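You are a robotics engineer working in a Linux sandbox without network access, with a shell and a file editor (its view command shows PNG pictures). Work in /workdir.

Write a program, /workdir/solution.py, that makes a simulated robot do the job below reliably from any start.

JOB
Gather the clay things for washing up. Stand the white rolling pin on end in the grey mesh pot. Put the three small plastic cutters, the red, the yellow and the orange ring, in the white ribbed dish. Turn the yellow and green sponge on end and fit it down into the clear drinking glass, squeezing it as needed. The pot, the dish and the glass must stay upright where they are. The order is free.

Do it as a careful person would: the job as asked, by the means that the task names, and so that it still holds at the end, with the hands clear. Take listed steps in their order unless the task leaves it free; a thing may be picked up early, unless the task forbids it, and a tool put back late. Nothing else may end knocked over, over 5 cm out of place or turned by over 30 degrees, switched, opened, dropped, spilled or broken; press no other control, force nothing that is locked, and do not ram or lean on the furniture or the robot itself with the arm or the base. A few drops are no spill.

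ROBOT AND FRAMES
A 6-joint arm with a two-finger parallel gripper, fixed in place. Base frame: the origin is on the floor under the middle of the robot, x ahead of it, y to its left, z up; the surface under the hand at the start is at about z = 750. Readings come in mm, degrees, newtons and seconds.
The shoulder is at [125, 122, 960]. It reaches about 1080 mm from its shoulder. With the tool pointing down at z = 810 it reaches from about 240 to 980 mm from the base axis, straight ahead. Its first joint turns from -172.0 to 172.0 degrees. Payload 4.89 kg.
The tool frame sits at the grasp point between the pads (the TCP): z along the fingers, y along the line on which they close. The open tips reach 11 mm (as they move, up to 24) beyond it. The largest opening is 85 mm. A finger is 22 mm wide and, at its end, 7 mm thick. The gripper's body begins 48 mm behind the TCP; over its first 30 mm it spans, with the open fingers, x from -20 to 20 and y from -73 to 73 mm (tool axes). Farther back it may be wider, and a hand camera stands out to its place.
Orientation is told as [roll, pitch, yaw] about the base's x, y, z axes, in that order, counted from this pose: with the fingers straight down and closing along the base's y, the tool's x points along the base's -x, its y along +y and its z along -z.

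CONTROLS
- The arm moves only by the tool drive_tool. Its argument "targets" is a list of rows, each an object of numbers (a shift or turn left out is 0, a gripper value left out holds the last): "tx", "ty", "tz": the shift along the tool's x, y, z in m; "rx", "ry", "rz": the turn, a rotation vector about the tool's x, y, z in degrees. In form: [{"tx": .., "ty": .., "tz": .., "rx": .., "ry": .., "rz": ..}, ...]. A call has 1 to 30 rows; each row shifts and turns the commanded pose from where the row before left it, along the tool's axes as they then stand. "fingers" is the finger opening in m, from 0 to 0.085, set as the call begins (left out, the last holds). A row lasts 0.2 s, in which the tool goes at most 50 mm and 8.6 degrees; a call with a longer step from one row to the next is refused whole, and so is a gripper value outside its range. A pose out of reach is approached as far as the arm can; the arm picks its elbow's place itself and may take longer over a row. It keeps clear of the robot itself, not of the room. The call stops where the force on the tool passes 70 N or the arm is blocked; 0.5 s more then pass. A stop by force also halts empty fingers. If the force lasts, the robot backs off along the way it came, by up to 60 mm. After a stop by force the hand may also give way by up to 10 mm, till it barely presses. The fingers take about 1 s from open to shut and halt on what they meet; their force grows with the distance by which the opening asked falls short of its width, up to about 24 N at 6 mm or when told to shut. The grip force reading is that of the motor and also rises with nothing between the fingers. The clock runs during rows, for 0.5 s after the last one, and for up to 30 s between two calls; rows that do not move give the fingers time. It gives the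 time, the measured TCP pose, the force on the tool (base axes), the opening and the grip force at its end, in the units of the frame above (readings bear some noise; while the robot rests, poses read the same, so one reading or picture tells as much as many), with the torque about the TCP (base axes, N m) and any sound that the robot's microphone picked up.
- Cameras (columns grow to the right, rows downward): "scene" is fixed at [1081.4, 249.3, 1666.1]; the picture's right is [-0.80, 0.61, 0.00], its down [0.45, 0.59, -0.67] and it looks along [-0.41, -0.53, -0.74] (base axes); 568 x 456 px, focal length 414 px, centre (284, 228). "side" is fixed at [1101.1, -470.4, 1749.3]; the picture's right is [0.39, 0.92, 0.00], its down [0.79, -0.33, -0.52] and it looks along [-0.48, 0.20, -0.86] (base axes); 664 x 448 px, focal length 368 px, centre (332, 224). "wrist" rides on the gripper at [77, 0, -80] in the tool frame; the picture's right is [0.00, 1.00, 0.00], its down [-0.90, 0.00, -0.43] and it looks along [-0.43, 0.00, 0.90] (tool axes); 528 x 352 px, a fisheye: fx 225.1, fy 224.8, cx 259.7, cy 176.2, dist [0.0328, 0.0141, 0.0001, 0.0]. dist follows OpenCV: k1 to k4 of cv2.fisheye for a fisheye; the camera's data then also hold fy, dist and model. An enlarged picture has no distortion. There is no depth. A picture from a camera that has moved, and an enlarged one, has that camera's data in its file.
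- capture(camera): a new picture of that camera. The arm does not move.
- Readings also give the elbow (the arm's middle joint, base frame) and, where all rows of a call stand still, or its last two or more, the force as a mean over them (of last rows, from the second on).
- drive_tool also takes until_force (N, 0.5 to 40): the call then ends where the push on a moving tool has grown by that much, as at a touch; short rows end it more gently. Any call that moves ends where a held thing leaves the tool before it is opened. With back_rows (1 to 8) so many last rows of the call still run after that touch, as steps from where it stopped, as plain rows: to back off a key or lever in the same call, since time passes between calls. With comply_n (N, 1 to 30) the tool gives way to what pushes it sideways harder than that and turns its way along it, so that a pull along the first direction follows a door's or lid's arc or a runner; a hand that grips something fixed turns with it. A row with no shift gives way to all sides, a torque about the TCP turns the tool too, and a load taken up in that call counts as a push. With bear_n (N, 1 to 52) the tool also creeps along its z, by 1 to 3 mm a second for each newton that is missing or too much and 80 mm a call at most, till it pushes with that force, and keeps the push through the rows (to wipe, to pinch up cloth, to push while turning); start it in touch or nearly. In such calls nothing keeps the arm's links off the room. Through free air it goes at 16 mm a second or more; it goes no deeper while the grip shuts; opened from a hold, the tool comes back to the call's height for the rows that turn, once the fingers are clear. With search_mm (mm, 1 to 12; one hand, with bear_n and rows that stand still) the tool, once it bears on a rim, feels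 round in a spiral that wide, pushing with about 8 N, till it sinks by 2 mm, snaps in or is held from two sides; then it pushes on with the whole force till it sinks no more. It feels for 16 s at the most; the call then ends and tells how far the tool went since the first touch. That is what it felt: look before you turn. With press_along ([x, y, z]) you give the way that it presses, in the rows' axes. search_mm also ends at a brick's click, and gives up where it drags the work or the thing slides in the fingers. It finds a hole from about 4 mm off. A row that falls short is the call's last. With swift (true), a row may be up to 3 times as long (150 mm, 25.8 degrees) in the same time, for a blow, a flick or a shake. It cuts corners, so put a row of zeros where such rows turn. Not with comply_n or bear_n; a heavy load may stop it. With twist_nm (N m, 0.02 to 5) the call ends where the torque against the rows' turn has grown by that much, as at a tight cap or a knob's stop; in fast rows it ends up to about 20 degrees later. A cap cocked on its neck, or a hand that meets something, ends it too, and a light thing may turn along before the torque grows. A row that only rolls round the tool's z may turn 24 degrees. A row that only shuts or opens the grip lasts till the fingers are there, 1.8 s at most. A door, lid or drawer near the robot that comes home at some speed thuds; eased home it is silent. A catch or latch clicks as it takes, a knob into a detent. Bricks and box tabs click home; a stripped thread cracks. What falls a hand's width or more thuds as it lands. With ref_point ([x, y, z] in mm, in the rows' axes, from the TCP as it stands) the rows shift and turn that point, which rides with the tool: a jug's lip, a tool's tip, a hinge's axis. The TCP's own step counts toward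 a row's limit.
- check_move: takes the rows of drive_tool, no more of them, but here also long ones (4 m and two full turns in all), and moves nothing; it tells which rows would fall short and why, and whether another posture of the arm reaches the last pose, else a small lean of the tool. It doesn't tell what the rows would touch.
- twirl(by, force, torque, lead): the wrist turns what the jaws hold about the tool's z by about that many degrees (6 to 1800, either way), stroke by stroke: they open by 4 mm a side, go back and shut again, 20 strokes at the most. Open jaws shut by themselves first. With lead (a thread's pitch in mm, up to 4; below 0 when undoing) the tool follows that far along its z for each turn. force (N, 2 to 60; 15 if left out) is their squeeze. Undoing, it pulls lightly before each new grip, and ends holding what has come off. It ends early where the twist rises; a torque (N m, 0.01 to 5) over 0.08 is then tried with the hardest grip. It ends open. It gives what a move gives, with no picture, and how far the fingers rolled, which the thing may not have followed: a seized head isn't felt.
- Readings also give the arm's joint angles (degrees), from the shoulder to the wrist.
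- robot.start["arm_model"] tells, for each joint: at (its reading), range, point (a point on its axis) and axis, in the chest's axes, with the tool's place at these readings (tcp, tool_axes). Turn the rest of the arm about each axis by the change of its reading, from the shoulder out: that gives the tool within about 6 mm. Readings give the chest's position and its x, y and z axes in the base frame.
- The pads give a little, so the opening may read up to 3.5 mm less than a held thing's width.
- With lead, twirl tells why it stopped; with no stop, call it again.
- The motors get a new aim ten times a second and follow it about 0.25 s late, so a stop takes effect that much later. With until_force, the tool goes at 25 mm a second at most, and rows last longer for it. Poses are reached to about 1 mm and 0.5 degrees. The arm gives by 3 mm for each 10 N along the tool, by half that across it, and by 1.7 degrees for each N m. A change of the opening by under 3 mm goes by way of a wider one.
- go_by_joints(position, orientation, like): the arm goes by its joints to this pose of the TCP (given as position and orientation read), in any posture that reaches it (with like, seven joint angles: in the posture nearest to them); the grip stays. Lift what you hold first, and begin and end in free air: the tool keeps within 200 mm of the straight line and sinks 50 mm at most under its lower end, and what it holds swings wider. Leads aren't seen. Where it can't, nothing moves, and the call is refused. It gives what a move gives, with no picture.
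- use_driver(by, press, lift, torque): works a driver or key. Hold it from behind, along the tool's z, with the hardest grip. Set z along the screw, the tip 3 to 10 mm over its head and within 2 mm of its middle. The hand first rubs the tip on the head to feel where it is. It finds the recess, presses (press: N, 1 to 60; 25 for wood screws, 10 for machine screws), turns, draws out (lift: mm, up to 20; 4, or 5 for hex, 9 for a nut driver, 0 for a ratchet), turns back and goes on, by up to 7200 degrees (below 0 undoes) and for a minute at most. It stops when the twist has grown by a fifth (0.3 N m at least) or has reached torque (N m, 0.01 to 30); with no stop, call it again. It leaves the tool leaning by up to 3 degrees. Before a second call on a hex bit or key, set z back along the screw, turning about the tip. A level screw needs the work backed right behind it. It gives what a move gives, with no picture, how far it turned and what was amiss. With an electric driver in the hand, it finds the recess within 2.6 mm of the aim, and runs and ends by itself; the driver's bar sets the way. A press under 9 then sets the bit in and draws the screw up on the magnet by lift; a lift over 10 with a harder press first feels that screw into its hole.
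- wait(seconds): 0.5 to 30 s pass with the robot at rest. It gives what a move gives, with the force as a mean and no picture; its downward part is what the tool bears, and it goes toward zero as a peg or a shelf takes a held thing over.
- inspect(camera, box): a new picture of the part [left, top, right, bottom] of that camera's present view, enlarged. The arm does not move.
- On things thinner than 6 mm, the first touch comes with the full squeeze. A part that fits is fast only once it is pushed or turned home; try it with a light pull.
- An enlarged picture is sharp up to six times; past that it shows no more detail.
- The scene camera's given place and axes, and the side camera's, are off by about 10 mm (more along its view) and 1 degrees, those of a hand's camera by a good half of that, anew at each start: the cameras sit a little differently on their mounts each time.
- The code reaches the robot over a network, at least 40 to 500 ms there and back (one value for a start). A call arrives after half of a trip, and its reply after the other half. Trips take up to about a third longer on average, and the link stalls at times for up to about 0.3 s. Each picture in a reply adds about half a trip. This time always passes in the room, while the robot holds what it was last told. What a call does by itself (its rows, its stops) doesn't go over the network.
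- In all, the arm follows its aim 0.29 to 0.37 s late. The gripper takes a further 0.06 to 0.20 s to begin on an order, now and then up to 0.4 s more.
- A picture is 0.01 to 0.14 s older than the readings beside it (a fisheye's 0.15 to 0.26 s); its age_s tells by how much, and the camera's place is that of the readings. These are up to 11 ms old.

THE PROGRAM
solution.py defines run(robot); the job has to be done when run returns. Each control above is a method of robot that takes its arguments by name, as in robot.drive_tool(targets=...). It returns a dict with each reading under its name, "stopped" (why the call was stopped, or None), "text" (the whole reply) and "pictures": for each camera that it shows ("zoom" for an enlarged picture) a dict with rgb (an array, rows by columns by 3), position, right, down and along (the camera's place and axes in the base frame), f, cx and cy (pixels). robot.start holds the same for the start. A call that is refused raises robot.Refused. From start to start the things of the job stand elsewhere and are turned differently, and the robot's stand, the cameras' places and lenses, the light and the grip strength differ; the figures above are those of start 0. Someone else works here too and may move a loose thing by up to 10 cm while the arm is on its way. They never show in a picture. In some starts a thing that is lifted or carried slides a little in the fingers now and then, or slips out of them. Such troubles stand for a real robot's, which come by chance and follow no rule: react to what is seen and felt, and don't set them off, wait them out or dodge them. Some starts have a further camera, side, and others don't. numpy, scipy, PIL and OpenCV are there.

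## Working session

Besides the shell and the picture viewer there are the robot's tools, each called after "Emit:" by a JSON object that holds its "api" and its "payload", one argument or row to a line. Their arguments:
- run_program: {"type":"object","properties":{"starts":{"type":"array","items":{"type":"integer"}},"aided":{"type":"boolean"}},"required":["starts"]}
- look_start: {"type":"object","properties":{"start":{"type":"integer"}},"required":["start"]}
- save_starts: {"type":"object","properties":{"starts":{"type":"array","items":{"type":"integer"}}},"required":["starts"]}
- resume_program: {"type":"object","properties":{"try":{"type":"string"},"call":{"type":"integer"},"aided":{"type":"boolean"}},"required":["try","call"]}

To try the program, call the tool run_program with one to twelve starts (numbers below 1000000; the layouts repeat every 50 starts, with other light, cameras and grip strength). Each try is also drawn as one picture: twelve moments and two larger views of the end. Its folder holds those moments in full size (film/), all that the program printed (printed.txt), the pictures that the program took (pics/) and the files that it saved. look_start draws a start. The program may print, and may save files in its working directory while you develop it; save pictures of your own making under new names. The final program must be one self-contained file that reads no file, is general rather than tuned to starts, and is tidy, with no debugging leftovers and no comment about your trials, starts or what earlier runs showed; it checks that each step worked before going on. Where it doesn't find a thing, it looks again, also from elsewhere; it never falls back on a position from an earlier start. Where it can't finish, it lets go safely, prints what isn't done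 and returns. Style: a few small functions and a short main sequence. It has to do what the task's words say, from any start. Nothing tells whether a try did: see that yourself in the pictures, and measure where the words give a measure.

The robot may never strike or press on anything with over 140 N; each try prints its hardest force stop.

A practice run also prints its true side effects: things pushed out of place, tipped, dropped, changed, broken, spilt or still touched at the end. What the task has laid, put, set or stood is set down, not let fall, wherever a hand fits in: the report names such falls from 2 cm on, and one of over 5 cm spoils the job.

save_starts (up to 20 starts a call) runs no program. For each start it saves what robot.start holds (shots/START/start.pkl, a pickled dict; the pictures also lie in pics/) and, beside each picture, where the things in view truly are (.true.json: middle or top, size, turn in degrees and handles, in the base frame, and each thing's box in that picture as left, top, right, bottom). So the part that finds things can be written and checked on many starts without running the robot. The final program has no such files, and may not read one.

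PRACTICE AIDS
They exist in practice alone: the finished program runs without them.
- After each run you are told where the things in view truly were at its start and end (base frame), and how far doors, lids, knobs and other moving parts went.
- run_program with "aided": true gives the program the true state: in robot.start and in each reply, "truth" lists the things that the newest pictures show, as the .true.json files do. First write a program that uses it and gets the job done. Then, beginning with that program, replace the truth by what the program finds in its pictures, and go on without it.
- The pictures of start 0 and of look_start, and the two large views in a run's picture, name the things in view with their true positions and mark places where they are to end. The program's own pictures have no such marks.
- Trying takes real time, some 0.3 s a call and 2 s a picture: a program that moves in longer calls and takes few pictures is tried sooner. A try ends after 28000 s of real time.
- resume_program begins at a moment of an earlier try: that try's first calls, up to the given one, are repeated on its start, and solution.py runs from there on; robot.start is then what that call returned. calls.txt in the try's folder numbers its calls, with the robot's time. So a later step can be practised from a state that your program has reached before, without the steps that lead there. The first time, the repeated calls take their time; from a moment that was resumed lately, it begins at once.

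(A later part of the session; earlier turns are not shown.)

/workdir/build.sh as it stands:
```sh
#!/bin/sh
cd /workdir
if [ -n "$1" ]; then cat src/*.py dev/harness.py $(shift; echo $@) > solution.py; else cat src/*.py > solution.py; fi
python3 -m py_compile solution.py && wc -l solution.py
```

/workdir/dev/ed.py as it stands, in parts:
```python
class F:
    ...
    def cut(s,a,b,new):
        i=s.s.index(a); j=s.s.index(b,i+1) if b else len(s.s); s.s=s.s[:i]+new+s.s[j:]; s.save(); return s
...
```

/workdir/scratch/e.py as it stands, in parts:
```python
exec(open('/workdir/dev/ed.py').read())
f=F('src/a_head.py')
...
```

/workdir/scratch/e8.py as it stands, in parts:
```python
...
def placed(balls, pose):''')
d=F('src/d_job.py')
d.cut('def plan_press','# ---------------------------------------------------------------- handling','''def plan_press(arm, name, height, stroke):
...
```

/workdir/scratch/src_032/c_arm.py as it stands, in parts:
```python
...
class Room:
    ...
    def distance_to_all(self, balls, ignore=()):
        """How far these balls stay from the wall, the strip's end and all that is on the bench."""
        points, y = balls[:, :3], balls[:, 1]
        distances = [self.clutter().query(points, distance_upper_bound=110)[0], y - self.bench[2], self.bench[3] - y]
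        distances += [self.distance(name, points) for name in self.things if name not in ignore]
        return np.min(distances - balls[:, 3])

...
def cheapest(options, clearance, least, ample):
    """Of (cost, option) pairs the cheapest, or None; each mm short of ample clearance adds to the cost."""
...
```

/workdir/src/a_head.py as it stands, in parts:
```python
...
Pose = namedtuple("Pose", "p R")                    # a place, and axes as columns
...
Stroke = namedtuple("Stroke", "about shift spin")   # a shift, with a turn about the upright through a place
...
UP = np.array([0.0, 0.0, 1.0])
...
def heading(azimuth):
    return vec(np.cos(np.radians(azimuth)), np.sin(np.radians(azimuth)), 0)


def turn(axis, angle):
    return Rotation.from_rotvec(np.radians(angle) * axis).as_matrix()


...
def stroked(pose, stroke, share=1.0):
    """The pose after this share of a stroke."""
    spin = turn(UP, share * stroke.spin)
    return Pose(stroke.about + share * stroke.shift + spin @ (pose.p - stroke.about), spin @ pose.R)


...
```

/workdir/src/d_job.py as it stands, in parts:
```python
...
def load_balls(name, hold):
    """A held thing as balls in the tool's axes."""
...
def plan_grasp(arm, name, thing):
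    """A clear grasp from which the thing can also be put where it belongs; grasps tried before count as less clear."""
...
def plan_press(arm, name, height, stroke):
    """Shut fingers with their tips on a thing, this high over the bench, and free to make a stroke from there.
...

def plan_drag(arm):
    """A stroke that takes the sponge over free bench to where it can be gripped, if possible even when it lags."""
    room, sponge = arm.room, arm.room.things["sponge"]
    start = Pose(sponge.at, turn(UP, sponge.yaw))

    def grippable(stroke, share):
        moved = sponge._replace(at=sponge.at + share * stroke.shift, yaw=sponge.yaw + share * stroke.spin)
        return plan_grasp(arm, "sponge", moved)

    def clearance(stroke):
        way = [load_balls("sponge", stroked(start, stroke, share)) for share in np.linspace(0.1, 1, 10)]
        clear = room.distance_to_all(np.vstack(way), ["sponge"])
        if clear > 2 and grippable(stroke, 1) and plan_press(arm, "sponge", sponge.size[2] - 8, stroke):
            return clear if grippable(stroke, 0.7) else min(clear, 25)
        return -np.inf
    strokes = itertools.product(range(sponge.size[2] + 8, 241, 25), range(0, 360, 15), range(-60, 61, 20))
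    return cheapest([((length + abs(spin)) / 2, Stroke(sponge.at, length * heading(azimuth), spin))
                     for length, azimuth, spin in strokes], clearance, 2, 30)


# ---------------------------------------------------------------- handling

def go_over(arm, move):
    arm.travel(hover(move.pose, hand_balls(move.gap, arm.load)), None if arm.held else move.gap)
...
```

```bash
cd /workdir && cat src/a_head.py src/c_arm.py; cat scratch/p40.py; cat dev/only_sponge.py
```

```text
"""Gather the clay things for washing up.

The hand camera surveys the bench and is calibrated from that survey. Each thing is then looked at from
close by, gripped in a pose that keeps the arm clear of the room, set down by touch, and looked at again.
Lengths are in mm and angles in degrees, in the base frame unless the tool's axes are named.
"""
import functools
import itertools
from collections import namedtuple

import cv2
import numpy as np
from scipy import ndimage
from scipy.optimize import least_squares
from scipy.spatial import cKDTree
from scipy.spatial.transform import Rotation

Pose = namedtuple("Pose", "p R")                    # a place, and axes as columns
Find = namedtuple("Find", "score at yaw size")      # at: a thing's middle or a vessel's mouth; yaw: of its long side
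Move = namedtuple("Move", "pose gap hold")          # a grasp or a release; hold: the thing's pose in the tool's axes
Stroke = namedtuple("Stroke", "about shift spin")   # a shift, with a turn about the upright through a place
Vessel = namedtuple("Vessel", "radius height wall floor circles")   # circles: radius, height, +1 if lighter outward

GOALS = {"red": "dish", "yellow": "dish", "orange": "dish", "sponge": "glass", "pin": "pot"}
CUTTERS = ("red", "yellow", "orange")
PIN, SPONGE = (225, 28, 28), (90, 60, 32)
VESSELS = {"dish": Vessel(45, 46, 8.5, 8, ((45.5, 46, -1), (40, 46, 1), (36.5, 40, 1))),
           "glass": Vessel(40, 92, 3, 12, ((40.5, 92, 1), (36.5, 92, -1), (28, 4, 1), (24, 4, -1))),
           "pot": Vessel(40, 98, 3, 4, ((41, 96, 1), (38.5, 10, 1), (33.5, 8, -1)))}

# the score from which a thing counts as seen
SURE = {"dish": 0.45, "glass": 0.45, "pot": 0.25, "pin": 0.55, "sponge": 0.45,
        "red": 0.3, "yellow": 0.45, "orange": 0.3}

# x, distance from the wall, bearing and slant of each survey view; the calibration needs slants that differ
SURVEY = ((520, 720, 90, 0), (900, 760, 120, 30), (700, 450, 150, 0), (950, 480, 180, 30),
          (930, 200, 210, 0), (680, 170, 240, 0), (400, 130, 270, 0), (420, 400, 240, 0))

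TABLE = 750.0
CLUTTER = 105                                       # nothing on the bench is taller than this
WALL_GAP = 7                                        # from the dark line at the bench's edge to the wall
WORK_WIDTH = 1050                                   # the arm keeps this near to the wall on its right
UP = np.array([0.0, 0.0, 1.0])
SHOULDER = np.array([60.0, 0.0, 960.0])
UPPER_ARM, FOREARM, WRIST_ASIDE, WRIST_LINK, HAND = 425, 392, 134, 100, 242
JOINT_RANGES = np.array([(-103, 103), (-85, 105), (12, 158), (-55, 265), (15, 143), (-170, 170)])
MOST_FOLDED = 185                                   # shoulder plus elbow; beyond it the forearm nears the stand
CAMERA = np.array([77.0, 0.0, -80.0])               # in the tool's axes, as is the line of sight past the fingers
SIGHT = np.array([-0.259, 0.0, 0.966])
OPEN = 85


class Trouble(Exception):
    """A step did not work out; it may be tried afresh."""


# ---------------------------------------------------------------- geometry

def vec(*values):
    return np.array(values, float)


def unit(v):
    return v / np.linalg.norm(v, axis=-1, keepdims=True)


def heading(azimuth):
    return vec(np.cos(np.radians(azimuth)), np.sin(np.radians(azimuth)), 0)


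def turn(axis, angle):
    return Rotation.from_rotvec(np.radians(angle) * axis).as_matrix()


def ramp(x, zero, one):
    return np.clip((x - zero) / (one - zero), 0, 1)


def shifted(pose, shift):
    return Pose(pose.p + shift, pose.R)


def stroked(pose, stroke, share=1.0):
    """The pose after this share of a stroke."""
    spin = turn(UP, share * stroke.spin)
    return Pose(stroke.about + share * stroke.shift + spin @ (pose.p - stroke.about), spin @ pose.R)


def placed(balls, pose):
    """Balls (x, y, z, radius) that are given in a pose's axes, in the base frame."""
    return np.column_stack([pose.p + balls[:, :3] @ pose.R.T, balls[:, 3]])


def tool_axes(azimuth, tilt, camera_side):
    """Fingers tilted from straight down toward an azimuth; the camera rides ahead (1) or behind (-1)."""
    h, left = heading(azimuth), heading(azimuth + 90)
    return turn(-left, tilt) @ np.column_stack([camera_side * h, -camera_side * left, -UP])


def joints(pose):
    """The joint angles that reach a pose; the arm is stretched straight toward one that is too far."""
    x, _, z = pose.R.T
    wrist = pose.p - HAND * z - SHOULDER
    base = np.arctan2(wrist[1], wrist[0]) - np.arcsin(min(1, WRIST_ASIDE / np.hypot(*wrist[:2])))
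    out, left = heading(np.degrees(base)), heading(np.degrees(base) + 90)
    link = unit(np.cross(z, left))
    u, v = (wrist - WRIST_LINK * link) @ out, (wrist - WRIST_LINK * link)[2]
    elbow = np.arccos(np.clip((u * u + v * v - UPPER_ARM ** 2 - FOREARM ** 2) / (2 * UPPER_ARM * FOREARM), -1, 1))
    shoulder = np.arctan2(u, v) - np.arctan2(FOREARM * np.sin(elbow), UPPER_ARM + FOREARM * np.cos(elbow))
    return np.degrees([base, shoulder, elbow, shoulder + elbow + np.arctan2(link[2], link @ out),
                       np.arccos(z @ left), np.arctan2(np.cross(x, link) @ z, -link @ x)])


def strain(pose):
    """By how much the worst joint would be out of its range; below 0 the pose is within reach."""
    angles = joints(pose)
    return max(*(JOINT_RANGES[:, 0] - angles), *(angles - JOINT_RANGES[:, 1]), angles[1] + angles[2] - MOST_FOLDED)


def forward(angles):
    """The tool's pose at these joint angles, and the arm as balls in the base frame."""
    _, shoulder, bend, pitch, swivel, roll = np.radians(angles)
    out, left = heading(angles[0]), heading(angles[0] + 90)
    elbow = SHOULDER + UPPER_ARM * (out * np.sin(shoulder) + UP * np.cos(shoulder))
    end = elbow + FOREARM * (out * np.sin(shoulder + bend) + UP * np.cos(shoulder + bend))
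    link = out * np.cos(shoulder + bend - pitch) - UP * np.sin(shoulder + bend - pitch)
    z = left * np.cos(swivel) + np.cross(left, link) * np.sin(swivel)
    x = np.cross(link, z) * np.sin(roll) - link * np.cos(roll)
    wrist = end + WRIST_ASIDE * left
    flange = wrist + WRIST_LINK * link
    centres = [*np.linspace(elbow, end, 7), end - 20 * left, end + 60 * left, wrist - 20 * link, flange]
    pose = Pose(flange + HAND * z, np.column_stack([x, np.cross(z, x), z]))
    return pose, np.column_stack([centres, [75, 70, 65] + [60] * 8])


def tip_reach(gap):
    """How far the fingertips reach beyond the TCP at this opening."""
    return np.sqrt(55 ** 2 - (gap / 2 - 7) ** 2) - 31


@functools.lru_cache()
def finger_balls(gap):
    """The fingers and their links as balls in the tool's axes."""
    y, z = gap / 2, tip_reach(gap)
    knuckle = vec(0, np.interp(gap, (0, 30, 85), (53, 58, 62)), np.interp(gap, (0, 30, 85), (-66, -75, -92)), 11)
    finger = [(x, y + 3.5, z - 3.5, 3.5) for x in (-8.5, -3, 3, 8.5)]
    finger += [(x, y + 6.8, z - back, 7) for x in (-4.5, 4.5) for back in (13, 23, 33)]
    finger += [(x, *yz, 12) for x in (-6, 6) for yz in np.linspace((y + 10, z - 46), (13, -72), 3)]
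    finger += [ball + (x, 0, 0, 0) for x in (-5, 5) for ball in np.linspace((0, y + 21, z - 52, 11), knuckle, 4)]
    finger += [(0, 24, -85, 21), (0, 0, -68, 20)]
    return np.vstack([finger, np.multiply(finger, (1, -1, 1, 1))])


def hand_balls(gap, load=()):
    """The fingers, the camera, the plug, the hand's body and what it holds, as balls in the tool's axes."""
    body = [(81, 0, -103, 24), (52, 0, -120, 14), (-44, 0, -98, 20), (-44, 0, -116, 20)]
    return np.vstack([finger_balls(gap), body, [(0, 0, -back, 47) for back in (126, 160, 200, 240, 272)], *load])


def at_level(pose, balls, height):
    """The pose, raised or lowered until the lowest of these balls of the tool is this high over the bench."""
    balls = placed(balls, pose)
    return shifted(pose, UP * (TABLE + height - np.min(balls[:, 2] - balls[:, 3])))


# ---------------------------------------------------------------- the room and the arm

class Room:
    """What is known of the room: the bench's limits, the job's things, and points at which there may be clutter."""

    def __init__(self):
        self.bench, self.things, self.guesses = (0, 0, -2000, 2000), {}, {}
        self.points, self.tree = np.zeros((0, 3)), None

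    def start_map(self, views):
        """Fill the space over the bench with points, and carve away those that the views see past."""
        self.bench = find_bench(views)
        layers = [Grid(self.bench + (10 + 0.7 * height) * vec(1, -1, 1, 0), 3).at_height(height)
                  for height in range(3, 80, 5)]
        self.points = np.vstack([layer.reshape(-1, 3) for layer in layers])
        for view in views:
            self.carve(view)

    def carve(self, view):
        empty = view.sample(np.maximum(view.wood, view.colour("green")), self.points) > 0.95
        self.points, self.tree = self.points[~empty], None

    def note(self, name, thing):
        self.things[name], self.tree = thing, None

    def allows(self, name, at):
        """Whether a thing can be at this place: on the bench, and not where another vessel stands."""
        others = [self.things[other].at for other in VESSELS if other in self.things and other != name]
        on_bench = self.bench[0] < at[0] < self.bench[1] and at[1] > self.bench[2]
        return on_bench and all(np.linalg.norm((at - other)[:2]) > 42 for other in others)

    def clutter(self):
        """A search tree of the points that belong to none of the job's things."""
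        if self.tree is None:
            points = self.points
            for name, thing in self.things.items():
                if name in VESSELS:
                    points = points[np.hypot(*(points - thing.at).T[:2]) > VESSELS[name].radius + 8]
                else:
                    points = points[self.distance(name, points * (1, 1, 0) + thing.at * UP) > 8]
            self.tree = cKDTree(points)
        return self.tree

    def distance(self, name, points):
        thing = self.things[name]
        offset = points - thing.at
        if name in VESSELS:
            radius, _, wall, *_ = VESSELS[name]
            return np.hypot(np.hypot(*offset.T[:2]) - radius + wall / 2, np.maximum(offset[:, 2], 0)) - wall / 2
        return np.linalg.norm(np.maximum(abs(offset @ turn(UP, thing.yaw)) - np.divide(thing.size, 2), 0), axis=1)

    def distance_to_all(self, balls, ignore=()):
        """How far these balls stay from the wall, the strip's end and all that is on the bench."""
        points, y = balls[:, :3], balls[:, 1]
        distances = [self.clutter().query(points, distance_upper_bound=110)[0], y - self.bench[2], self.bench[3] - y]
        distances += [self.distance(name, points) for name in self.things if name not in ignore]
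        return np.min(distances - balls[:, 3])

    def clearance(self, pose, balls, ignore=(), slack=0):
        """How far the arm and these balls of the tool stay from everything, with the tool in this pose."""
        if strain(pose) > slack:
            return -np.inf
        arm = forward(joints(pose))[1]
        over_bench = np.min(arm[:, 2] - arm[:, 3]) - TABLE
        return min(over_bench, self.distance_to_all(np.vstack([placed(balls, pose), arm]), ignore))

    def clearance_down(self, pose, gap, load=(), ignore=()):
        """The least clearance of the hand on the straight way down from its hovering place to this pose."""
        top = hover(pose, hand_balls(gap, load))
        if max(strain(pose), strain(top)) > 0:
            return -np.inf
        way = [self.clearance(Pose(p, pose.R), hand_balls(gap), ignore) for p in np.linspace(pose.p, top.p, 6)[:-1]]
        return min(*way, self.clearance(top, hand_balls(gap, load), ignore) - 10)


def row(a, b):
    """The row of drive_tool that leads from one pose to the next."""
    shift, spin = a.R.T @ (b.p - a.p) / 1000, Rotation.from_matrix(a.R.T @ b.R).as_rotvec(degrees=True)
    return dict(zip(("tx", "ty", "tz", "rx", "ry", "rz"), map(float, (*shift, *spin))))


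def swing(start, goal, bulge):
    """Poses, one for each row, that ease the joints from start to goal while the tool bulges aside."""
    first, last, count = joints(start), joints(goal), 3
    while True:
        shares = (1 - np.cos(np.linspace(0, np.pi, count + 1))) / 2
        path = [shifted(forward(first + t * (last - first))[0], np.sin(np.pi * t) * bulge) for t in shares]
        steps = np.array([list(row(a, b).values()) for a, b in zip(path, path[1:])])
        excess = max(np.linalg.norm(steps[:, :3], axis=1).max() / 0.047, np.linalg.norm(steps[:, 3:], axis=1).max() / 8)
        if excess <= 1:
            return path[1:]
        count = int(count * excess) + 1


class Arm:
    """The robot, its commanded pose, what it holds (also as balls in the tool's axes), and its camera's calibration."""

    def __init__(self, robot, room):
        self.robot, self.room, self.now = robot, room, robot.start
        self.pose, self.held, self.load, self.grasps = self.measured(), None, (), []
        self.mount, self.cast = np.zeros(6), np.zeros(2)

    def measured(self):
        axes = Rotation.from_euler("xyz", self.now["orientation"], degrees=True).as_matrix() * (-1, 1, -1)
        return Pose(vec(*self.now["position"]), axes)

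    @property
    def gap(self):
        return int(np.clip(round(self.now["finger_gap"]), 0, OPEN))

    def balls(self):
        return hand_balls(self.gap, self.load)

    def drive(self, path, **options):
        """Pass through the poses; tells what stopped the tool on the way, if anything did."""
        for i in range(0, len(path), 30):
            poses = [self.pose, *path[i:i + 30]]
            try:
                self.now = self.robot.drive_tool(targets=[row(a, b) for a, b in zip(poses, poses[1:])], **options)
            except self.robot.Refused as refusal:
                raise Trouble(refusal) from refusal
            stop = self.now["stopped"] or ("a row fell short" if "out of reach" in self.now["text"] else None)
            self.pose = self.measured() if stop else poses[-1]
            if stop:
                return stop
        return None

    def line(self, to, step):
        count = int(np.linalg.norm(to - self.pose.p) / step) + 2
        return [Pose(p, self.pose.R) for p in np.linspace(self.pose.p, to, count)[1:]]

    def move(self, path, **options):
        """Pass through the poses in free air, where any stop is trouble."""
        stop = self.drive(path, **options)
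        if stop:
            raise Trouble(stop)

    def slide(self, to):
        self.move(self.line(to, 15))

    def feel(self, to, force, step=4):
        """Creep along a line until the push grows by this force; tells how far from its end the tool stayed."""
        start, axes = self.pose
        stop = self.drive(self.line(to, step), until_force=force)
        reached = self.measured().p
        if not stop:
            self.pose = Pose(to + 0.6 * (reached - to), axes)
        elif "row's line" in stop:
            self.pose = Pose(start + unit(to - start) * (unit(to - start) @ (reached - start)), axes)
        return np.linalg.norm(to - self.pose.p)

    def grip(self, gap):
        self.drive([self.pose], fingers=min(gap, OPEN) / 1000)

    def rise(self):
        """Go straight up, over the clutter."""
        above = hover(self.pose, self.balls()).p
        if above[2] > self.pose.p[2] + 1:
            self.slide(above)

    def travel(self, goal, gap=None):
        """Swing to a pose through free air, bulging aside where the plain way is too near to something."""
        options = {} if gap is None else {"fingers": gap / 1000}
        balls = hand_balls(max(self.gap, gap or 0), self.load)
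        slack = max(0, strain(self.pose)) + 1
        need = min(25, *(self.room.clearance(pose, balls, slack=slack) - 3 for pose in (self.pose, goal)))
        if need == -np.inf:
            raise Trouble("a pose is out of reach")
        bulges = itertools.product((0, -80, 80, -160), (0, 80, -80, 180, -180), (0, 50, 120, 220))
        for bulge in sorted(bulges, key=np.linalg.norm):
            path = swing(self.pose, goal, vec(*bulge))
            high = all(at_level(pose, balls, CLUTTER).p[2] <= pose.p[2] for pose in path)
            if high and all(self.room.clearance(pose, balls, slack=slack) >= need for pose in path):
                return self.move(path + [goal], **options)
        raise Trouble("no free way")

    def park(self):
        """Go high over the middle of the bench."""
        self.rise()
        self.travel(Pose(vec(600, -200, 1120), tool_axes(0, 0, -1)))

    def view(self, at=None):
        """A picture of the hand camera; with a place given, an enlarged one of its surroundings."""
        hand = placed(np.vstack([finger_balls(self.gap), *self.load]), self.measured())
        view = View(self.robot.capture(camera="wrist")["pictures"]["wrist"], hand, self.mount, self.cast)
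        self.room.carve(view)
        if at is None:
            return view
        rows, columns = view.free.shape
        u, v = np.clip(view.project(at), 55, (columns - 55, rows - 55)).astype(int).tolist()
        reply = self.robot.inspect(camera="wrist", box=[u - 55, v - 55, u + 55, v + 55])
        return View(reply["pictures"]["zoom"], hand, self.mount, self.cast)

    def effort(self, pose):
        """How far the joints have to turn to get to a pose."""
        return np.abs(joints(pose) - joints(self.pose)).max()

    def face(self, at, distance, bearing=None, slant=0):
        """Aim the camera at a place, slanted this much if it can be; bearing is the side of the hand it rides on."""
        balls, options = self.balls(), []
        for azimuth, tilt, side in itertools.product(range(0, 360, 30), (0, 15, 30, 45), (1, -1)):
            axes = tool_axes(azimuth, tilt, side)
            pose = Pose(at - axes @ (distance * SIGHT + CAMERA), axes)
            pose = max(pose, hover(pose, balls), key=lambda pose: pose.p[2])
            askew = self.effort(pose) / 12 if bearing is None else -15 * axes[:, 0] @ heading(bearing)
            options.append((abs(side * tilt - 15 + slant) + askew, pose))
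        self.travel(needed(cheapest(options, lambda pose: self.room.clearance(pose, balls), 15, 35), "look"))


def hover(pose, balls):
    return at_level(pose, balls, CLUTTER + 25)


def cheapest(options, clearance, least, ample):
    """Of (cost, option) pairs the cheapest, or None; each mm short of ample clearance adds to the cost."""
    lowest, best = np.inf, None
    for cost, option in sorted(options, key=lambda pair: pair[0]):
        if cost >= lowest:
            break
        clear = clearance(option)
        if clear > least and cost + 5 * max(0, ample - clear) < lowest:
            lowest, best = cost + 5 * max(0, ample - clear), option
    return best


def needed(plan, purpose):
    if plan is None:
        raise Trouble(f"there is no room to {purpose}")
    return plan


exec(open('/workdir/dev/lib.py').read())
from multiprocessing import Pool
def f(run):
    n=moment(run,'spot sponge'); a=replay(run,n); r=a.room; t0=time.process_time(); s=plan_drag(a); sp=r.things['sponge']
    if s is None: return f'{run} None cpu{time.process_time()-t0:.0f}'
    p=plan_press(a,'sponge',24,s); st=Pose(sp.at,turn(UP,sp.yaw))
    cl=r.distance_to_all(np.vstack([load_balls('sponge',stroked(st,s,k)) for k in np.linspace(0,1,10)]),['sponge'])
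    return f'{run} {sp.at[:2]} y{sp.yaw:.0f} shift {s.shift[:2].round()} spin {s.spin} clear {cl:.0f} tilt {tilt_of(p)} az {np.degrees(np.arctan2(p.pose.R[1,2],p.pose.R[0,2])):.0f} cpu{time.process_time()-t0:.0f}'
if __name__=='__main__':
    with Pool(os.cpu_count()) as p: print('\n'.join(p.map(f,['033_start40','033_start44','031_start82','031_start84','031_start87','031_start89','031_start115','027_start52','026_start76','023_start67'],1)))

for _k in ('red','yellow','orange','pin'): del GOALS[_k]
```

```bash
cd /workdir && cat dev/ed.py && cat > scratch/e9.py <<'EOF'
exec(open('/workdir/dev/ed.py').read())
f=F('src/d_job.py')
f.cut('def plan_drag(arm):','# ---------------------------------------------------------------- handling','''def plan_drag(arm):
    """A stroke that takes the sponge over free bench to where it can be gripped, if possible even when it lags."""
    room, sponge = arm.room, arm.room.things["sponge"]
    start, options = Pose(sponge.at, turn(UP, sponge.yaw)), []
    for length, azimuth, spin in itertools.product(range(40, 241, 25), range(0, 360, 15), range(-60, 61, 20)):
        stroke = Stroke(sponge.at, length * heading(azimuth), spin)
        way = [load_balls("sponge", stroked(start, stroke, share)) for share in np.linspace(0.1, 1, 10)]
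        clear = room.distance_to_all(np.vstack(way), ["sponge"])
        if clear > 2 and length > sponge.size[2]:
            options.append(((length + abs(spin)) / 2 + 5 * max(0, 30 - clear), stroke))

    def grippable(stroke, share):
        moved = sponge._replace(at=sponge.at + share * stroke.shift, yaw=sponge.yaw + share * stroke.spin)
        return plan_grasp(arm, "sponge", moved)

    def leeway(stroke):
        if grippable(stroke, 1) and plan_press(arm, "sponge", sponge.size[2] - 8, stroke):
            return 5 if grippable(stroke, 0.7) else 0
        return -np.inf
    return cheapest(options, leeway, -1, 5)


''')
EOF
python3 scratch/e9.py && sed -n '/^def plan_drag/,/^def go_over/p' src/d_job.py && ./build.sh dev && timeout 500 python3 scratch/p40.py
```

```text
class F:
    def __init__(s,p): s.p='/workdir/'+p; s.s=open(s.p).read()
    def rep(s,a,b):
        assert s.s.count(a)==1,(s.s.count(a),a); s.s=s.s.replace(a,b); s.save(); return s
    def cut(s,a,b,new):
        i=s.s.index(a); j=s.s.index(b,i+1) if b else len(s.s); s.s=s.s[:i]+new+s.s[j:]; s.save(); return s
    def save(s): open(s.p,'w').write(s.s)
def plan_drag(arm):
    """A stroke that takes the sponge over free bench to where it can be gripped, if possible even when it lags."""
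    room, sponge = arm.room, arm.room.things["sponge"]
    start, options = Pose(sponge.at, turn(UP, sponge.yaw)), []
    for length, azimuth, spin in itertools.product(range(40, 241, 25), range(0, 360, 15), range(-60, 61, 20)):
        stroke = Stroke(sponge.at, length * heading(azimuth), spin)
        way = [load_balls("sponge", stroked(start, stroke, share)) for share in np.linspace(0.1, 1, 10)]
        clear = room.distance_to_all(np.vstack(way), ["sponge"])
        if clear > 2 and length > sponge.size[2]:
            options.append(((length + abs(spin)) / 2 + 5 * max(0, 30 - clear), stroke))

    def grippable(stroke, share):
        moved = sponge._replace(at=sponge.at + share * stroke.shift, yaw=sponge.yaw + share * stroke.spin)
        return plan_grasp(arm, "sponge", moved)

    def leeway(stroke):
        if grippable(stroke, 1) and plan_press(arm, "sponge", sponge.size[2] - 8, stroke):
            return 5 if grippable(stroke, 0.7) else 0
        return -np.inf
    return cheapest(options, leeway, -1, 5)


# ---------------------------------------------------------------- handling

def go_over(arm, move):
1090 solution.py
033_start40 [1050.  247.] y96 shift [-23. -87.] spin -40 clear 28 tilt 30 az 10 cpu28
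033_start44 [1082.  128.] y80 shift [-40.   0.] spin -20 clear 176 tilt 40 az 20 cpu7
031_start82 [1058.  179.] y112 shift [-10.  39.] spin 40 clear 73 tilt 40 az 10 cpu9
031_start84 [1066.  157.] y90 shift [-10.  39.] spin -40 clear 85 tilt 30 az 20 cpu13
031_start87 [1028.   99.] y107 shift [-10.  39.] spin 20 clear 60 tilt 20 az 10 cpu5
031_start89 [1060.   21.] y68 shift [-20.  35.] spin 0 clear 42 tilt 30 az -10 cpu4
031_start115 [1040.   -7.] y84 shift [  0. 115.] spin -20 clear 13 tilt 20 az -0 cpu6
027_start52 [1004.  -37.] y86 shift [20. 35.] spin -20 clear 32 tilt 20 az 20 cpu4
026_start76 [953. 132.] y152 shift [40.  0.] spin 0 clear 52 tilt 10 az 10 cpu4
023_start67 [965.  14.] y76 shift [40.  0.] spin 0 clear 36 tilt 10 az -0 cpu3
```

```bash
cd /workdir && ./build.sh dev dev/only_sponge.py && cat dev/harness.py && cat tools/scan.py | head -60
```

```text
1092 solution.py


# ======== dev harness
import pickle, time, traceback
NAMES={'pin':'rolling pin','pot':'tool pot','red':'red dot cutter','yellow':'yellow dot cutter','orange':'orange ring cutter','dish':'sorting dish','sponge':'sponge','glass':'rinse glass'}
LOG=[]; TRUTH={}; STATE={}
def say(*a):
    with open('log.txt','a') as f: print(*a,file=f)
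def inhand(r):
    a=STATE.get('arm')
    if not a or not len(a.load) or 'position' not in r: return
    R=Rotation.from_euler("xyz", r["orientation"], degrees=True).as_matrix()*(-1,1,-1); h=a.grasps[-1].hold
    for t in r.get('truth') or []:
        if t['name'] in [NAMES[n] for n in GOALS] and np.linalg.norm(np.subtract(t['centre'],r['position']))<70 and (t['name'] in('sponge','rolling pin'))==(len(a.load)>1):
            d=(np.subtract(t['centre'],r['position'])@R-h.p); ax=None
            if t['name']=='sponge':
                c=np.array(t['corners']); ax=unit(max((c[1]-c[0],c[2]-c[1]),key=np.linalg.norm))
            if t['name']=='rolling pin':
                s_=np.clip((t['foot_top_z'][1]-t['foot_top_z'][0]),28,226.7); e=np.arcsin(s_/226.7)-np.arctan2(28,225); ax=None; extra=f'elev {np.degrees(e):.0f} vs {abs(np.degrees(np.arcsin((R@h.R)[2,0]))):.0f}'
            else: extra='' if ax is None else f'ax {np.round(ax@R@h.R,2)}'
            if np.linalg.norm(d-STATE.get('d',1e3))>2.5 or t['name'] in('sponge','rolling pin'): say('      inhand',t['name'],np.round(d@h.R,1),extra); STATE['d']=d
class Spy:
    def __init__(s,robot):
        s.robot=robot; s.start=robot.start; s.Refused=robot.Refused; s.n=0; s.t=time.process_time(); s.seen(robot.start)
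    def seen(s,r):
        for t in r.get('truth') or []:
            old=TRUTH.get(t['name']); TRUTH[t['name']]=t
            if t['name'] in NAMES.values() and (old is None or np.linalg.norm(np.subtract(old['centre'],t['centre']))>3):
                say('      truth',t['name'],t['centre'],t.get('yaw'),t.get('tilt'),t.get('foot_top_z',t.get('top_z')))
    def __getattr__(s,k):
        def f(**kw):
            cpu=time.process_time()-s.t
            r=getattr(s.robot,k)(**kw); s.n+=1; s.t=time.process_time()
            o={a:b for a,b in kw.items() if a!='targets'}
            if k=='drive_tool':
                say(s.n,f"t{r['clock']} cpu{cpu:.1f} rows{len(kw['targets'])}",o or '',r['position'],np.round(r['orientation']).astype(int).tolist(),'F',r['ft_force'],'gap',r['finger_gap'],r['finger_force'],(r['stopped'] or '')[:70],'SHORT' if 'out of reach' in r['text'] else '',r.get('sound') or '')
            else: say(s.n,k,o,f'cpu{cpu:.1f}')
            STATE['n']=s.n; s.seen(r); inhand(r); return r
        return f
_view=Arm.view
def view(self,*a,**k):
    v=_view(self,*a,**k); LOG.append(dict(n=STATE['n'],picture=v.picture,hand=v.hand,tool=self.measured(),gap=self.gap,truth=dict(TRUTH),load=self.load,tag=STATE.get('tag'))); STATE['arm']=self; return v
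Arm.view=view
def brief(x):
    if isinstance(x,Find): return f'Find({x.score:.2f} {np.round(x.at,1)} y{x.yaw:.0f} {None if x.size is None else np.round(x.size,1)})'
    if isinstance(x,Pose): return f'Pose({np.round(x.p,1)} z{np.round(x.R[:,2],2)} x{np.round(x.R[:,0],2)})'
    if isinstance(x,(list,tuple)): return '['+' '.join(brief(y) for y in x[:3])+']'
    if isinstance(x,(int,np.integer)): return str(x)
    if isinstance(x,np.ndarray): return str(np.round(x,1)) if x.size<8 else 'array'
    if isinstance(x,(float,np.floating)): return f'{x:.2f}'
    return str(x) if isinstance(x,(str,int,bool,np.bool_,type(None))) else '_'
def traced(name):
    if name not in globals(): return
    g=globals()[name]
    def f(*a,**k):
        STATE['tag']=(name,[x for x in a if isinstance(x,str)])
        try:
            STATE['depth']=STATE.get('depth',0)+name.startswith('plan')
            try: r=g(*a,**k)
            finally: STATE['depth']-=name.startswith('plan')
        except Trouble as e:
            say('  !!',name,[x for x in a if isinstance(x,str)],e); raise
        say('  >>',name if name!='still_holds' else 'is_held '+str(a[0].held),*[x for x in a if isinstance(x,str)],'=',brief(r),brief(a[0].room.things.get(a[1])) if name=='spot' else '') if not (name.startswith('plan') and STATE.get('depth')) else 0; return r
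    globals()[name]=f
for _n in 'find_bench calibrate colour_cast plan_grasp plan_release showing in_hand is_in still_holds press_home draw_nearer plan_drag put_away spot glance stays line_up lower travel'.split(): traced(_n)
_run=run
def run(robot):
    try: _run(Spy(robot))
    except Exception: traceback.print_exc(); say(traceback.format_exc())
    a=STATE.get('arm')
    if a: pickle.dump(dict(log=LOG,truth=TRUTH,mount=a.mount,cast=a.cast,bench=a.room.bench,things={k:tuple(v) for k,v in a.room.things.items()}) if not [l.update(tool=tuple(l['tool'])) for l in LOG] is None else 0,open('log.pkl','wb'))
import re,glob,sys,numpy as np
for f in sorted(glob.glob(f'/workdir/runs/{sys.argv[1]}_*/log.txt')):
    L=open(f).read().split('\n'); out=[]; sc={}; last=''
    for i,l in enumerate(L):
        m=re.match(r'  >> spot (\w+) = True Find\(([\d.]+)',l)
        if m: sc.setdefault(m[1][:2],[]).append(float(m[2]))
        m=re.match(r'  >> line_up (\w+)',l)
        if m: last=m[1]
        m=re.match(r'  >> lower = ([-\d.]+)',l)
        if m:
            p=[x for x in L[:i] if re.match(r'\d+ t',x)][-1]
            if 'stopped' in p or abs(float(m[1]))>3.5: out.append(f"{last[:2]}:{float(m[1]):.0f}({np.linalg.norm(eval(re.search(r'F (\[.*?\])',p)[1])):.0f}N)")
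        if '!!' in l or 'stays' in l and 'False' in l or 'plan_drag' in l: out.append(l.strip()[3:50])
        if re.match(r'\d+ t',l):
            tail=l.split('gap')[1].split(None,2)[2:] 
            if tail and re.search('thud|click|crack|SHORT',l): out.append(l.split()[0]+' '+l[-40:])
        m=re.match(r'\s+inhand (sponge|rolling pin) \[(.*?)\]',l)
        if m and 'gap 70' not in [x for x in L[:i] if re.match(r'\d+ t',x)][-1] and 'gap 69' not in [x for x in L[:i] if re.match(r'\d+ t',x)][-1]:
            d=np.array(m[2].split(),float); e=re.search(r'elev (-?\d+) vs (\d+)',l)
            if np.linalg.norm(d)>7 or e and int(e[2])<60 and abs(int(e[1])-int(e[2]))>5: out.append(l.strip()[7:])
    print(f.split('/')[3],' '.join(f'{k}{min(v):.2f}' for k,v in sc.items()),'|','; '.join(out))
```

Emit:
{"api": "run_program", "payload": {
  "starts": [40,44,32,34,49,37,65],
  "aided": true
}}

```text
start 40: the program ran to its end; ended at 239 s after 68 calls; force stops 0; side effects: none; picture: runs/034_start40/film.png
truly, at the start (base frame, mm): rolling pin middle [619.0, -459.0, 764.0], turned 41.0 degrees; tool pot middle [480.0, -460.0, 799.0], turned -90.0 degrees; sorting dish middle [1029.0, -227.0, 773.0], turned -64.0 degrees; orange ring cutter middle [442.0, -316.0, 755.0], turned 86.0 degrees; sponge middle [1050.0, 247.0, 766.0]; rinse glass middle [1059.0, -24.0, 796.0], turned 91.0 degrees; daisy charm middle [471.0, -179.0, 758.0], turned -90.0 degrees; two-flower charm middle [482.0, -164.0, 758.0], turned -150.0 degrees; daisy charm middle [464.0, -162.0, 758.0], turned -90.0 degrees; two-flower charm middle [490.0, -148.0, 758.0], turned -60.0 degrees; daisy charm middle [472.0, -145.0, 758.0], turned -90.0 degrees; baking tile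 middle [514.0, -161.0, 753.0], turned -90.0 degrees; black clay patty middle [496.0, -307.0, 753.0]; daisy charm middle [455.0, -144.0, 758.0], turned -90.0 degrees; two-flower charm middle [501.0, -131.0, 758.0], turned -100.0 degrees; daisy charm middle [484.0, -130.0, 758.0], turned -90.0 degrees
truly, at the end (base frame, mm): rolling pin middle [619.0, -459.0, 764.0], turned 41.0 degrees; tool pot middle [480.0, -460.0, 799.0], turned -90.0 degrees; sorting dish middle [1029.0, -227.0, 773.0], turned -64.0 degrees; yellow dot cutter middle [631.0, -316.0, 756.0], turned -105.0 degrees; orange ring cutter middle [442.0, -316.0, 755.0], turned 86.0 degrees; sponge middle [1059.0, -24.0, 810.0]; rinse glass middle [1059.0, -24.0, 796.0], turned 91.0 degrees; dark purple clay offcut middle [686.0, -253.0, 775.0]; ochre clay lump middle [621.0, -139.0, 758.0]; crumpled violet clay lump middle [664.0, -148.0, 758.0]; oblong lilac clay lump middle [680.0, -173.0, 756.0]; plain black clay disc middle [542.0, -130.0, 758.0]; wrapped purple clay block middle [692.0, -261.0, 760.0], turned -86.0 degrees; pink clay lump middle [683.0, -132.0, 759.0]; plain black clay disc middle [527.0, -128.0, 758.0]; plain black clay disc middle [543.0, -115.0, 758.0]
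truly, parts that move: clay scale tare button slides from 0 (shut) to 2 (open) mm: -0 at the start, -0 to -0 on the way, -0 at the end; dial turns from 0 (shut) to 355 (open) degrees: 0 at the start, 0 to 0 on the way, 0 at the end; UV lamp start key slides from 0 (shut) to 2 (open) mm: -0 at the start, -0 to -0 on the way, -0 at the end; UV lamp drawer slides from 0 (shut) to 85 (open) mm: 0 at the start, 0 to 0 on the way, 0 at the end; pliers handle turns from 0 (shut) to 14 (open) degrees: -0 at the start, -0 to -0 on the way, -0 at the end; desk lamp switch slides from 0 (shut) to 2 (open) mm: -0 at the start, -0 to -0 on the way, -0 at the end
trouble: there is no room to shift the sponge

start 44: the program ran to its end; ended at 176 s after 58 calls; force stops 0; side effects: none; picture: runs/034_start44/film.png
truly, at the start (base frame, mm): rolling pin middle [569.0, -459.0, 764.0], turned 41.0 degrees; tool pot middle [430.0, -460.0, 799.0], turned -90.0 degrees; sorting dish middle [937.0, -257.0, 773.0], turned -3.0 degrees; yellow dot cutter middle [581.0, -316.0, 756.0], turned -105.0 degrees; orange ring cutter middle [382.0, -375.0, 755.0], turned -93.0 degrees; sponge middle [1082.0, 128.0, 766.0]; rinse glass middle [844.0, -46.0, 796.0], turned 10.0 degrees; dark purple clay offcut middle [636.0, -253.0, 775.0]; black clay patty middle [446.0, -307.0, 753.0]; oval steel scraper middle [445.0, -351.0, 752.0], turned 8.0 degrees; wrapped purple clay block middle [642.0, -261.0, 760.0], turned -86.0 degrees; resin jar lid middle [765.0, -300.0, 801.0], turned -98.0 degrees; resin brush middle [695.0, -370.0, 755.0], turned 88.0 degrees; ball stylus middle [570.0, -503.0, 755.0], turned 41.0 degrees; needle tool middle [606.0, -505.0,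 754.0], turned 25.0 degrees; oblong lilac clay lump middle [630.0, -173.0, 756.0]
truly, at the end (base frame, mm): rolling pin middle [569.0, -459.0, 764.0], turned 41.0 degrees; tool pot middle [430.0, -460.0, 799.0], turned -90.0 degrees; red dot cutter middle [574.0, -293.0, 756.0], turned -90.0 degrees; sorting dish middle [937.0, -257.0, 773.0], turned -3.0 degrees; yellow dot cutter middle [581.0, -316.0, 756.0], turned -105.0 degrees; orange ring cutter middle [382.0, -375.0, 755.0], turned -93.0 degrees; sponge middle [844.0, -46.0, 809.0]; rinse glass middle [844.0, -46.0, 796.0], turned 10.0 degrees; dark purple clay offcut middle [636.0, -253.0, 775.0]; oblong lilac clay lump middle [630.0, -173.0, 756.0]; crumpled violet clay lump middle [614.0, -148.0, 758.0]; ochre clay lump middle [571.0, -139.0, 758.0]; wrapped purple clay block middle [642.0, -261.0, 760.0], turned -86.0 degrees; pink clay lump middle [633.0, -132.0, 759.0]; resin jar lid middle [765.0, -300.0, 801.0], turned -98.0 degrees; plain black clay disc middle [534.0, -134.0, 758.0]
truly, parts that move: dial turns from 0 (shut) to 355 (open) degrees: 0 at the start, 0 to 0 on the way, 0 at the end; UV lamp start key slides from 0 (shut) to 2 (open) mm: -0 at the start, -0 to -0 on the way, -0 at the end; UV lamp drawer slides from 0 (shut) to 85 (open) mm: 0 at the start, 0 to 0 on the way, 0 at the end; pliers handle turns from 0 (shut) to 14 (open) degrees: -0 at the start, -0 to -0 on the way, -0 at the end

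start 32: the program ran to its end; ended at 195 s after 66 calls; force stops 0; side effects: none; picture: runs/034_start32/film.png
truly, at the start (base frame, mm): rolling pin middle [569.0, -459.0, 764.0], turned 41.0 degrees; tool pot middle [430.0, -460.0, 799.0], turned -90.0 degrees; red dot cutter middle [574.0, -293.0, 756.0], turned -90.0 degrees; sorting dish middle [923.0, -279.0, 773.0], turned -157.0 degrees; yellow dot cutter middle [581.0, -316.0, 756.0], turned -105.0 degrees; orange ring cutter middle [481.0, -276.0, 755.0], turned 102.0 degrees; sponge middle [1058.0, 179.0, 766.0]; rinse glass middle [892.0, -80.0, 796.0], turned 140.0 degrees; clay scale tare button middle [504.0, 280.0, 769.0], slid to -0.0 (shut 0.0, open 2.0); clay scale middle [590.0, 335.0, 759.0], turned -90.0 degrees; clear bead tray middle [576.0, 61.0, 753.0], turned -90.0 degrees; sheeter thickness dial middle [540.0, 504.0, 855.0], turned to 0.0 degrees (shut 0.0, open 100.0); large white clay block middle [577.0, -32.0, 762.0]
truly, at the end (base frame, mm): rolling pin middle [569.0, -459.0, 764.0], turned 41.0 degrees; tool pot middle [430.0, -460.0, 799.0], turned -90.0 degrees; red dot cutter middle [574.0, -293.0, 756.0], turned -90.0 degrees; sorting dish middle [923.0, -279.0, 773.0], turned -157.0 degrees; yellow dot cutter middle [581.0, -316.0, 756.0], turned -105.0 degrees; orange ring cutter middle [481.0, -276.0, 755.0], turned 102.0 degrees; sponge middle [892.0, -80.0, 810.0]; rinse glass middle [892.0, -80.0, 796.0], turned 140.0 degrees; dark purple clay offcut middle [636.0, -253.0, 775.0]; oblong lilac clay lump middle [630.0, -172.0, 756.0]; crumpled violet clay lump middle [614.0, -148.0, 758.0]; ochre clay lump middle [571.0, -139.0, 758.0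]; wrapped purple clay block middle [642.0, -261.0, 760.0], turned -86.0 degrees; pink clay lump middle [633.0, -132.0, 759.0]; resin jar lid middle [765.0, -300.0, 801.0], turned -98.0 degrees; plain black clay disc middle [520.0, -134.0, 758.0]
truly, parts that move: clay scale tare button slides from 0 (shut) to 2 (open) mm: -0 at the start, -0 to -0 on the way, -0 at the end; sheeter thickness dial turns from 0 (shut) to 100 (open) degrees: 0 at the start, 0 to 0 on the way, 0 at the end; dial turns from 0 (shut) to 355 (open) degrees: 0 at the start, 0 to 0 on the way, 0 at the end; UV lamp start key slides from 0 (shut) to 2 (open) mm: -0 at the start, -0 to -0 on the way, -0 at the end; UV lamp drawer slides from 0 (shut) to 85 (open) mm: 0 at the start, 0 to 0 on the way, 0 at the end; pliers handle turns from 0 (shut) to 14 (open) degrees: -0 at the start, -0 to -0 on the way, -0 at the end; desk lamp switch slides from 0 (shut) to 2 (open) mm: -0 at the start, -0 to -0 on the way, -0 at the end

start 34: the program ran to its end; ended at 182 s after 58 calls; force stops 0; side effects: none; picture: runs/034_start34/film.png
truly, at the start (base frame, mm): rolling pin middle [569.0, -509.0, 764.0], turned 41.0 degrees; tool pot middle [419.0, -544.0, 799.0], turned 90.0 degrees; red dot cutter middle [574.0, -343.0, 756.0], turned -90.0 degrees; sorting dish middle [963.0, -345.0, 773.0], turned -23.0 degrees; yellow dot cutter middle [580.0, -366.0, 756.0], turned -105.0 degrees; orange ring cutter middle [398.0, -357.0, 755.0], turned -13.0 degrees; sponge middle [1066.0, 157.0, 766.0]; rinse glass middle [904.0, -114.0, 796.0], turned 9.0 degrees; plain black clay disc middle [533.0, -169.0, 758.0]; ochre clay lump middle [571.0, -189.0, 758.0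]; plain black clay disc middle [520.0, -152.0, 758.0]; plain black clay disc middle [520.0, -167.0, 758.0]; plain black clay disc middle [520.0, -184.0, 758.0]; plain black clay disc middle [506.0, -149.0, 758.0]; plain black clay disc middle [506.0, -166.0, 758.0]; plain black clay disc middle [511.0, -134.0, 758.0]
truly, at the end (base frame, mm): rolling pin middle [569.0, -509.0, 764.0], turned 41.0 degrees; tool pot middle [419.0, -544.0, 799.0], turned 90.0 degrees; red dot cutter middle [574.0, -343.0, 756.0], turned -90.0 degrees; sorting dish middle [963.0, -345.0, 773.0], turned -23.0 degrees; yellow dot cutter middle [580.0, -366.0, 756.0], turned -105.0 degrees; orange ring cutter middle [398.0, -357.0, 755.0], turned -13.0 degrees; sponge middle [904.0, -114.0, 809.0]; rinse glass middle [904.0, -114.0, 796.0], turned 9.0 degrees; crumpled violet clay lump middle [614.0, -198.0, 758.0]; dark purple clay offcut middle [636.0, -303.0, 775.0]; pink clay lump middle [633.0, -182.0, 759.0]; ochre clay lump middle [571.0, -189.0, 758.0]; oblong lilac clay lump middle [630.0, -223.0, 756.0]; plain black clay disc middle [534.0, -184.0, 758.0]; tan clay lump middle [607.0, -126.0, 757.0]; purple clay slab middle [576.0, -138.0, 755.0]
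truly, parts that move: dial turns from 0 (shut) to 355 (open) degrees: 0 at the start, 0 to 0 on the way, 0 at the end; UV lamp start key slides from 0 (shut) to 2 (open) mm: -0 at the start, -0 to -0 on the way, -0 at the end; UV lamp drawer slides from 0 (shut) to 85 (open) mm: 0 at the start, 0 to 0 on the way, 0 at the end; pliers handle turns from 0 (shut) to 14 (open) degrees: -0 at the start, -0 to -0 on the way, -0 at the end

start 49: the program ran to its end; ended at 168 s after 60 calls; force stops 0; side effects: none; picture: runs/034_start49/film.png
truly, at the start (base frame, mm): rolling pin middle [569.0, -459.0, 764.0], turned 41.0 degrees; tool pot middle [407.0, -510.0, 799.0], turned 96.0 degrees; sorting dish middle [1011.0, -397.0, 773.0], turned 49.0 degrees; yellow dot cutter middle [581.0, -316.0, 756.0], turned -105.0 degrees; orange ring cutter middle [504.0, -321.0, 755.0], turned 74.0 degrees; sponge middle [1050.0, 79.0, 766.0]; rinse glass middle [878.0, -92.0, 796.0], turned -179.0 degrees; oval steel scraper middle [445.0, -351.0, 752.0], turned 8.0 degrees; black clay patty middle [446.0, -307.0, 753.0]; ball stylus middle [570.0, -503.0, 755.0], turned 41.0 degrees; needle tool middle [606.0, -505.0, 754.0], turned 25.0 degrees; chain-nose pliers middle [636.0, -540.0, 756.0], turned -90.0 degrees; pliers handle middle [634.0, -572.0, 756.0], turned to -0.0 degrees (shut 0.0, open 14.0); dark purple clay offcut middle [636.0, -253.0, 775.0]; daisy charm middle [421.0, -179.0, 758.0], turned -90.0 degrees; wrapped purple clay block middle [642.0, -261.0, 760.0], turned -86.0 degrees
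truly, at the end (base frame, mm): rolling pin middle [569.0, -459.0, 764.0], turned 41.0 degrees; tool pot middle [407.0, -510.0, 799.0], turned 96.0 degrees; sorting dish middle [1011.0, -397.0, 773.0], turned 49.0 degrees; yellow dot cutter middle [581.0, -316.0, 756.0], turned -105.0 degrees; orange ring cutter middle [504.0, -321.0, 755.0], turned 74.0 degrees; sponge middle [878.0, -93.0, 809.0]; rinse glass middle [878.0, -92.0, 796.0], turned -179.0 degrees; dark purple clay offcut middle [636.0, -253.0, 775.0]; oblong lilac clay lump middle [630.0, -173.0, 756.0]; crumpled violet clay lump middle [614.0, -148.0, 758.0]; wrapped purple clay block middle [642.0, -261.0, 760.0], turned -86.0 degrees; ochre clay lump middle [571.0, -139.0, 758.0]; pink clay lump middle [633.0, -132.0, 759.0]; resin jar lid middle [765.0, -300.0, 801.0], turned -98.0 degrees; plain black clay disc middle [534.0, -134.0, 758.0]; plain black clay disc middle [520.0, -134.0, 758.0]
truly, parts that move: pliers handle turns from 0 (shut) to 14 (open) degrees: -0 at the start, -0 to -0 on the way, -0 at the end; dial turns from 0 (shut) to 355 (open) degrees: 0 at the start, 0 to 0 on the way, 0 at the end; UV lamp start key slides from 0 (shut) to 2 (open) mm: -0 at the start, -0 to -0 on the way, -0 at the end; UV lamp drawer slides from 0 (shut) to 85 (open) mm: 0 at the start, 0 to 0 on the way, 0 at the end

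start 37: the program ran to its end; ended at 179 s after 61 calls; force stops 0; side effects: none; picture: runs/034_start37/film.png
truly, at the start (base frame, mm): rolling pin middle [569.0, -459.0, 764.0], turned 41.0 degrees; tool pot middle [411.0, -534.0, 799.0], turned -9.0 degrees; red dot cutter middle [574.0, -293.0, 756.0], turned -90.0 degrees; sorting dish middle [1034.0, -318.0, 773.0], turned 144.0 degrees; yellow dot cutter middle [581.0, -316.0, 756.0], turned -105.0 degrees; orange ring cutter middle [530.0, -360.0, 755.0], turned -90.0 degrees; sponge middle [1028.0, 99.0, 766.0]; rinse glass middle [914.0, -90.0, 796.0], turned 22.0 degrees; large white clay block middle [577.0, -32.0, 762.0]; small white clay block middle [561.0, -53.0, 756.0]; tan clay lump middle [607.0, -76.0, 757.0]; small clear tub middle [621.0, -45.0, 758.0], turned -125.0 degrees; purple clay slab middle [576.0, -88.0, 755.0]; plain black clay disc middle [524.0, -88.0, 758.0]; plain black clay disc middle [506.0, -70.0, 758.0]; plain black clay disc middle [511.0, -84.0, 758.0]
truly, at the end (base frame, mm): rolling pin middle [569.0, -459.0, 764.0], turned 41.0 degrees; tool pot middle [411.0, -534.0, 799.0], turned -9.0 degrees; red dot cutter middle [574.0, -293.0, 756.0], turned -90.0 degrees; sorting dish middle [1034.0, -318.0, 773.0], turned 144.0 degrees; yellow dot cutter middle [581.0, -316.0, 756.0], turned -105.0 degrees; orange ring cutter middle [530.0, -360.0, 755.0], turned -90.0 degrees; sponge middle [914.0, -90.0, 809.0]; rinse glass middle [914.0, -90.0, 796.0], turned 22.0 degrees; dark purple clay offcut middle [636.0, -253.0, 775.0]; oblong lilac clay lump middle [630.0, -172.0, 756.0]; crumpled violet clay lump middle [614.0, -148.0, 758.0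]; wrapped purple clay block middle [642.0, -261.0, 760.0], turned -86.0 degrees; ochre clay lump middle [571.0, -139.0, 758.0]; pink clay lump middle [633.0, -132.0, 759.0]; resin jar lid middle [765.0, -300.0, 801.0], turned -98.0 degrees; plain black clay disc middle [534.0, -134.0, 758.0]
truly, parts that move: dial turns from 0 (shut) to 355 (open) degrees: 0 at the start, 0 to 0 on the way, 0 at the end; UV lamp start key slides from 0 (shut) to 2 (open) mm: -0 at the start, -0 to -0 on the way, -0 at the end; UV lamp drawer slides from 0 (shut) to 85 (open) mm: 0 at the start, 0 to 0 on the way, 0 at the end; pliers handle turns from 0 (shut) to 14 (open) degrees: -0 at the start, -0 to -0 on the way, -0 at the end

start 65: the program ran to its end; ended at 195 s after 59 calls; force stops 0; side effects: none; picture: runs/034_start65/film.png
truly, at the start (base frame, mm): rolling pin middle [619.0, -509.0, 764.0], turned 41.0 degrees; tool pot middle [480.0, -510.0, 799.0], turned -90.0 degrees; red dot cutter middle [624.0, -343.0, 756.0], turned -90.0 degrees; sorting dish middle [1037.0, -347.0, 773.0], turned -3.0 degrees; yellow dot cutter middle [630.0, -366.0, 756.0], turned -105.0 degrees; orange ring cutter middle [547.0, -359.0, 755.0], turned -67.0 degrees; sponge middle [1040.0, -7.0, 766.0]; rinse glass middle [997.0, -231.0, 796.0], turned 11.0 degrees; black clay patty middle [496.0, -357.0, 753.0]; dark purple clay offcut middle [686.0, -303.0, 775.0]; daisy charm middle [471.0, -229.0, 758.0], turned -90.0 degrees; two-flower charm middle [482.0, -214.0, 758.0], turned -150.0 degrees; oval steel scraper middle [495.0, -401.0, 752.0], turned 8.0 degrees; baking tile middle [514.0, -211.0, 753.0], turned -90.0 degrees; two-flower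 charm middle [490.0, -198.0, 758.0], turned -60.0 degrees; daisy charm middle [464.0, -212.0, 758.0], turned -90.0 degrees
truly, at the end (base frame, mm): rolling pin middle [619.0, -509.0, 764.0], turned 41.0 degrees; tool pot middle [480.0, -510.0, 799.0], turned -90.0 degrees; red dot cutter middle [624.0, -343.0, 756.0], turned -90.0 degrees; sorting dish middle [1037.0, -347.0, 773.0], turned -3.0 degrees; yellow dot cutter middle [630.0, -366.0, 756.0], turned -105.0 degrees; orange ring cutter middle [547.0, -359.0, 755.0], turned -67.0 degrees; sponge middle [997.0, -231.0, 809.0]; rinse glass middle [997.0, -231.0, 796.0], turned 11.0 degrees; ochre clay lump middle [621.0, -189.0, 758.0]; plain black clay disc middle [556.0, -181.0, 758.0]; plain black clay disc middle [556.0, -166.0, 758.0]; plain black clay disc middle [570.0, -152.0, 758.0]; plain black clay disc middle [542.0, -180.0, 758.0]; crumpled violet clay lump middle [664.0, -198.0, 758.0]; plain black clay disc middle [556.0, -149.0, 758.0]; plain black clay disc middle [543.0, -165.0, 758.0]
truly, parts that move: UV lamp start key slides from 0 (shut) to 2 (open) mm: -0 at the start, -0 to -0 on the way, -0 at the end; UV lamp drawer slides from 0 (shut) to 85 (open) mm: 0 at the start, 0 to 0 on the way, 0 at the end; pliers handle turns from 0 (shut) to 14 (open) degrees: -0 at the start, -0 to -0 on the way, -0 at the end
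```

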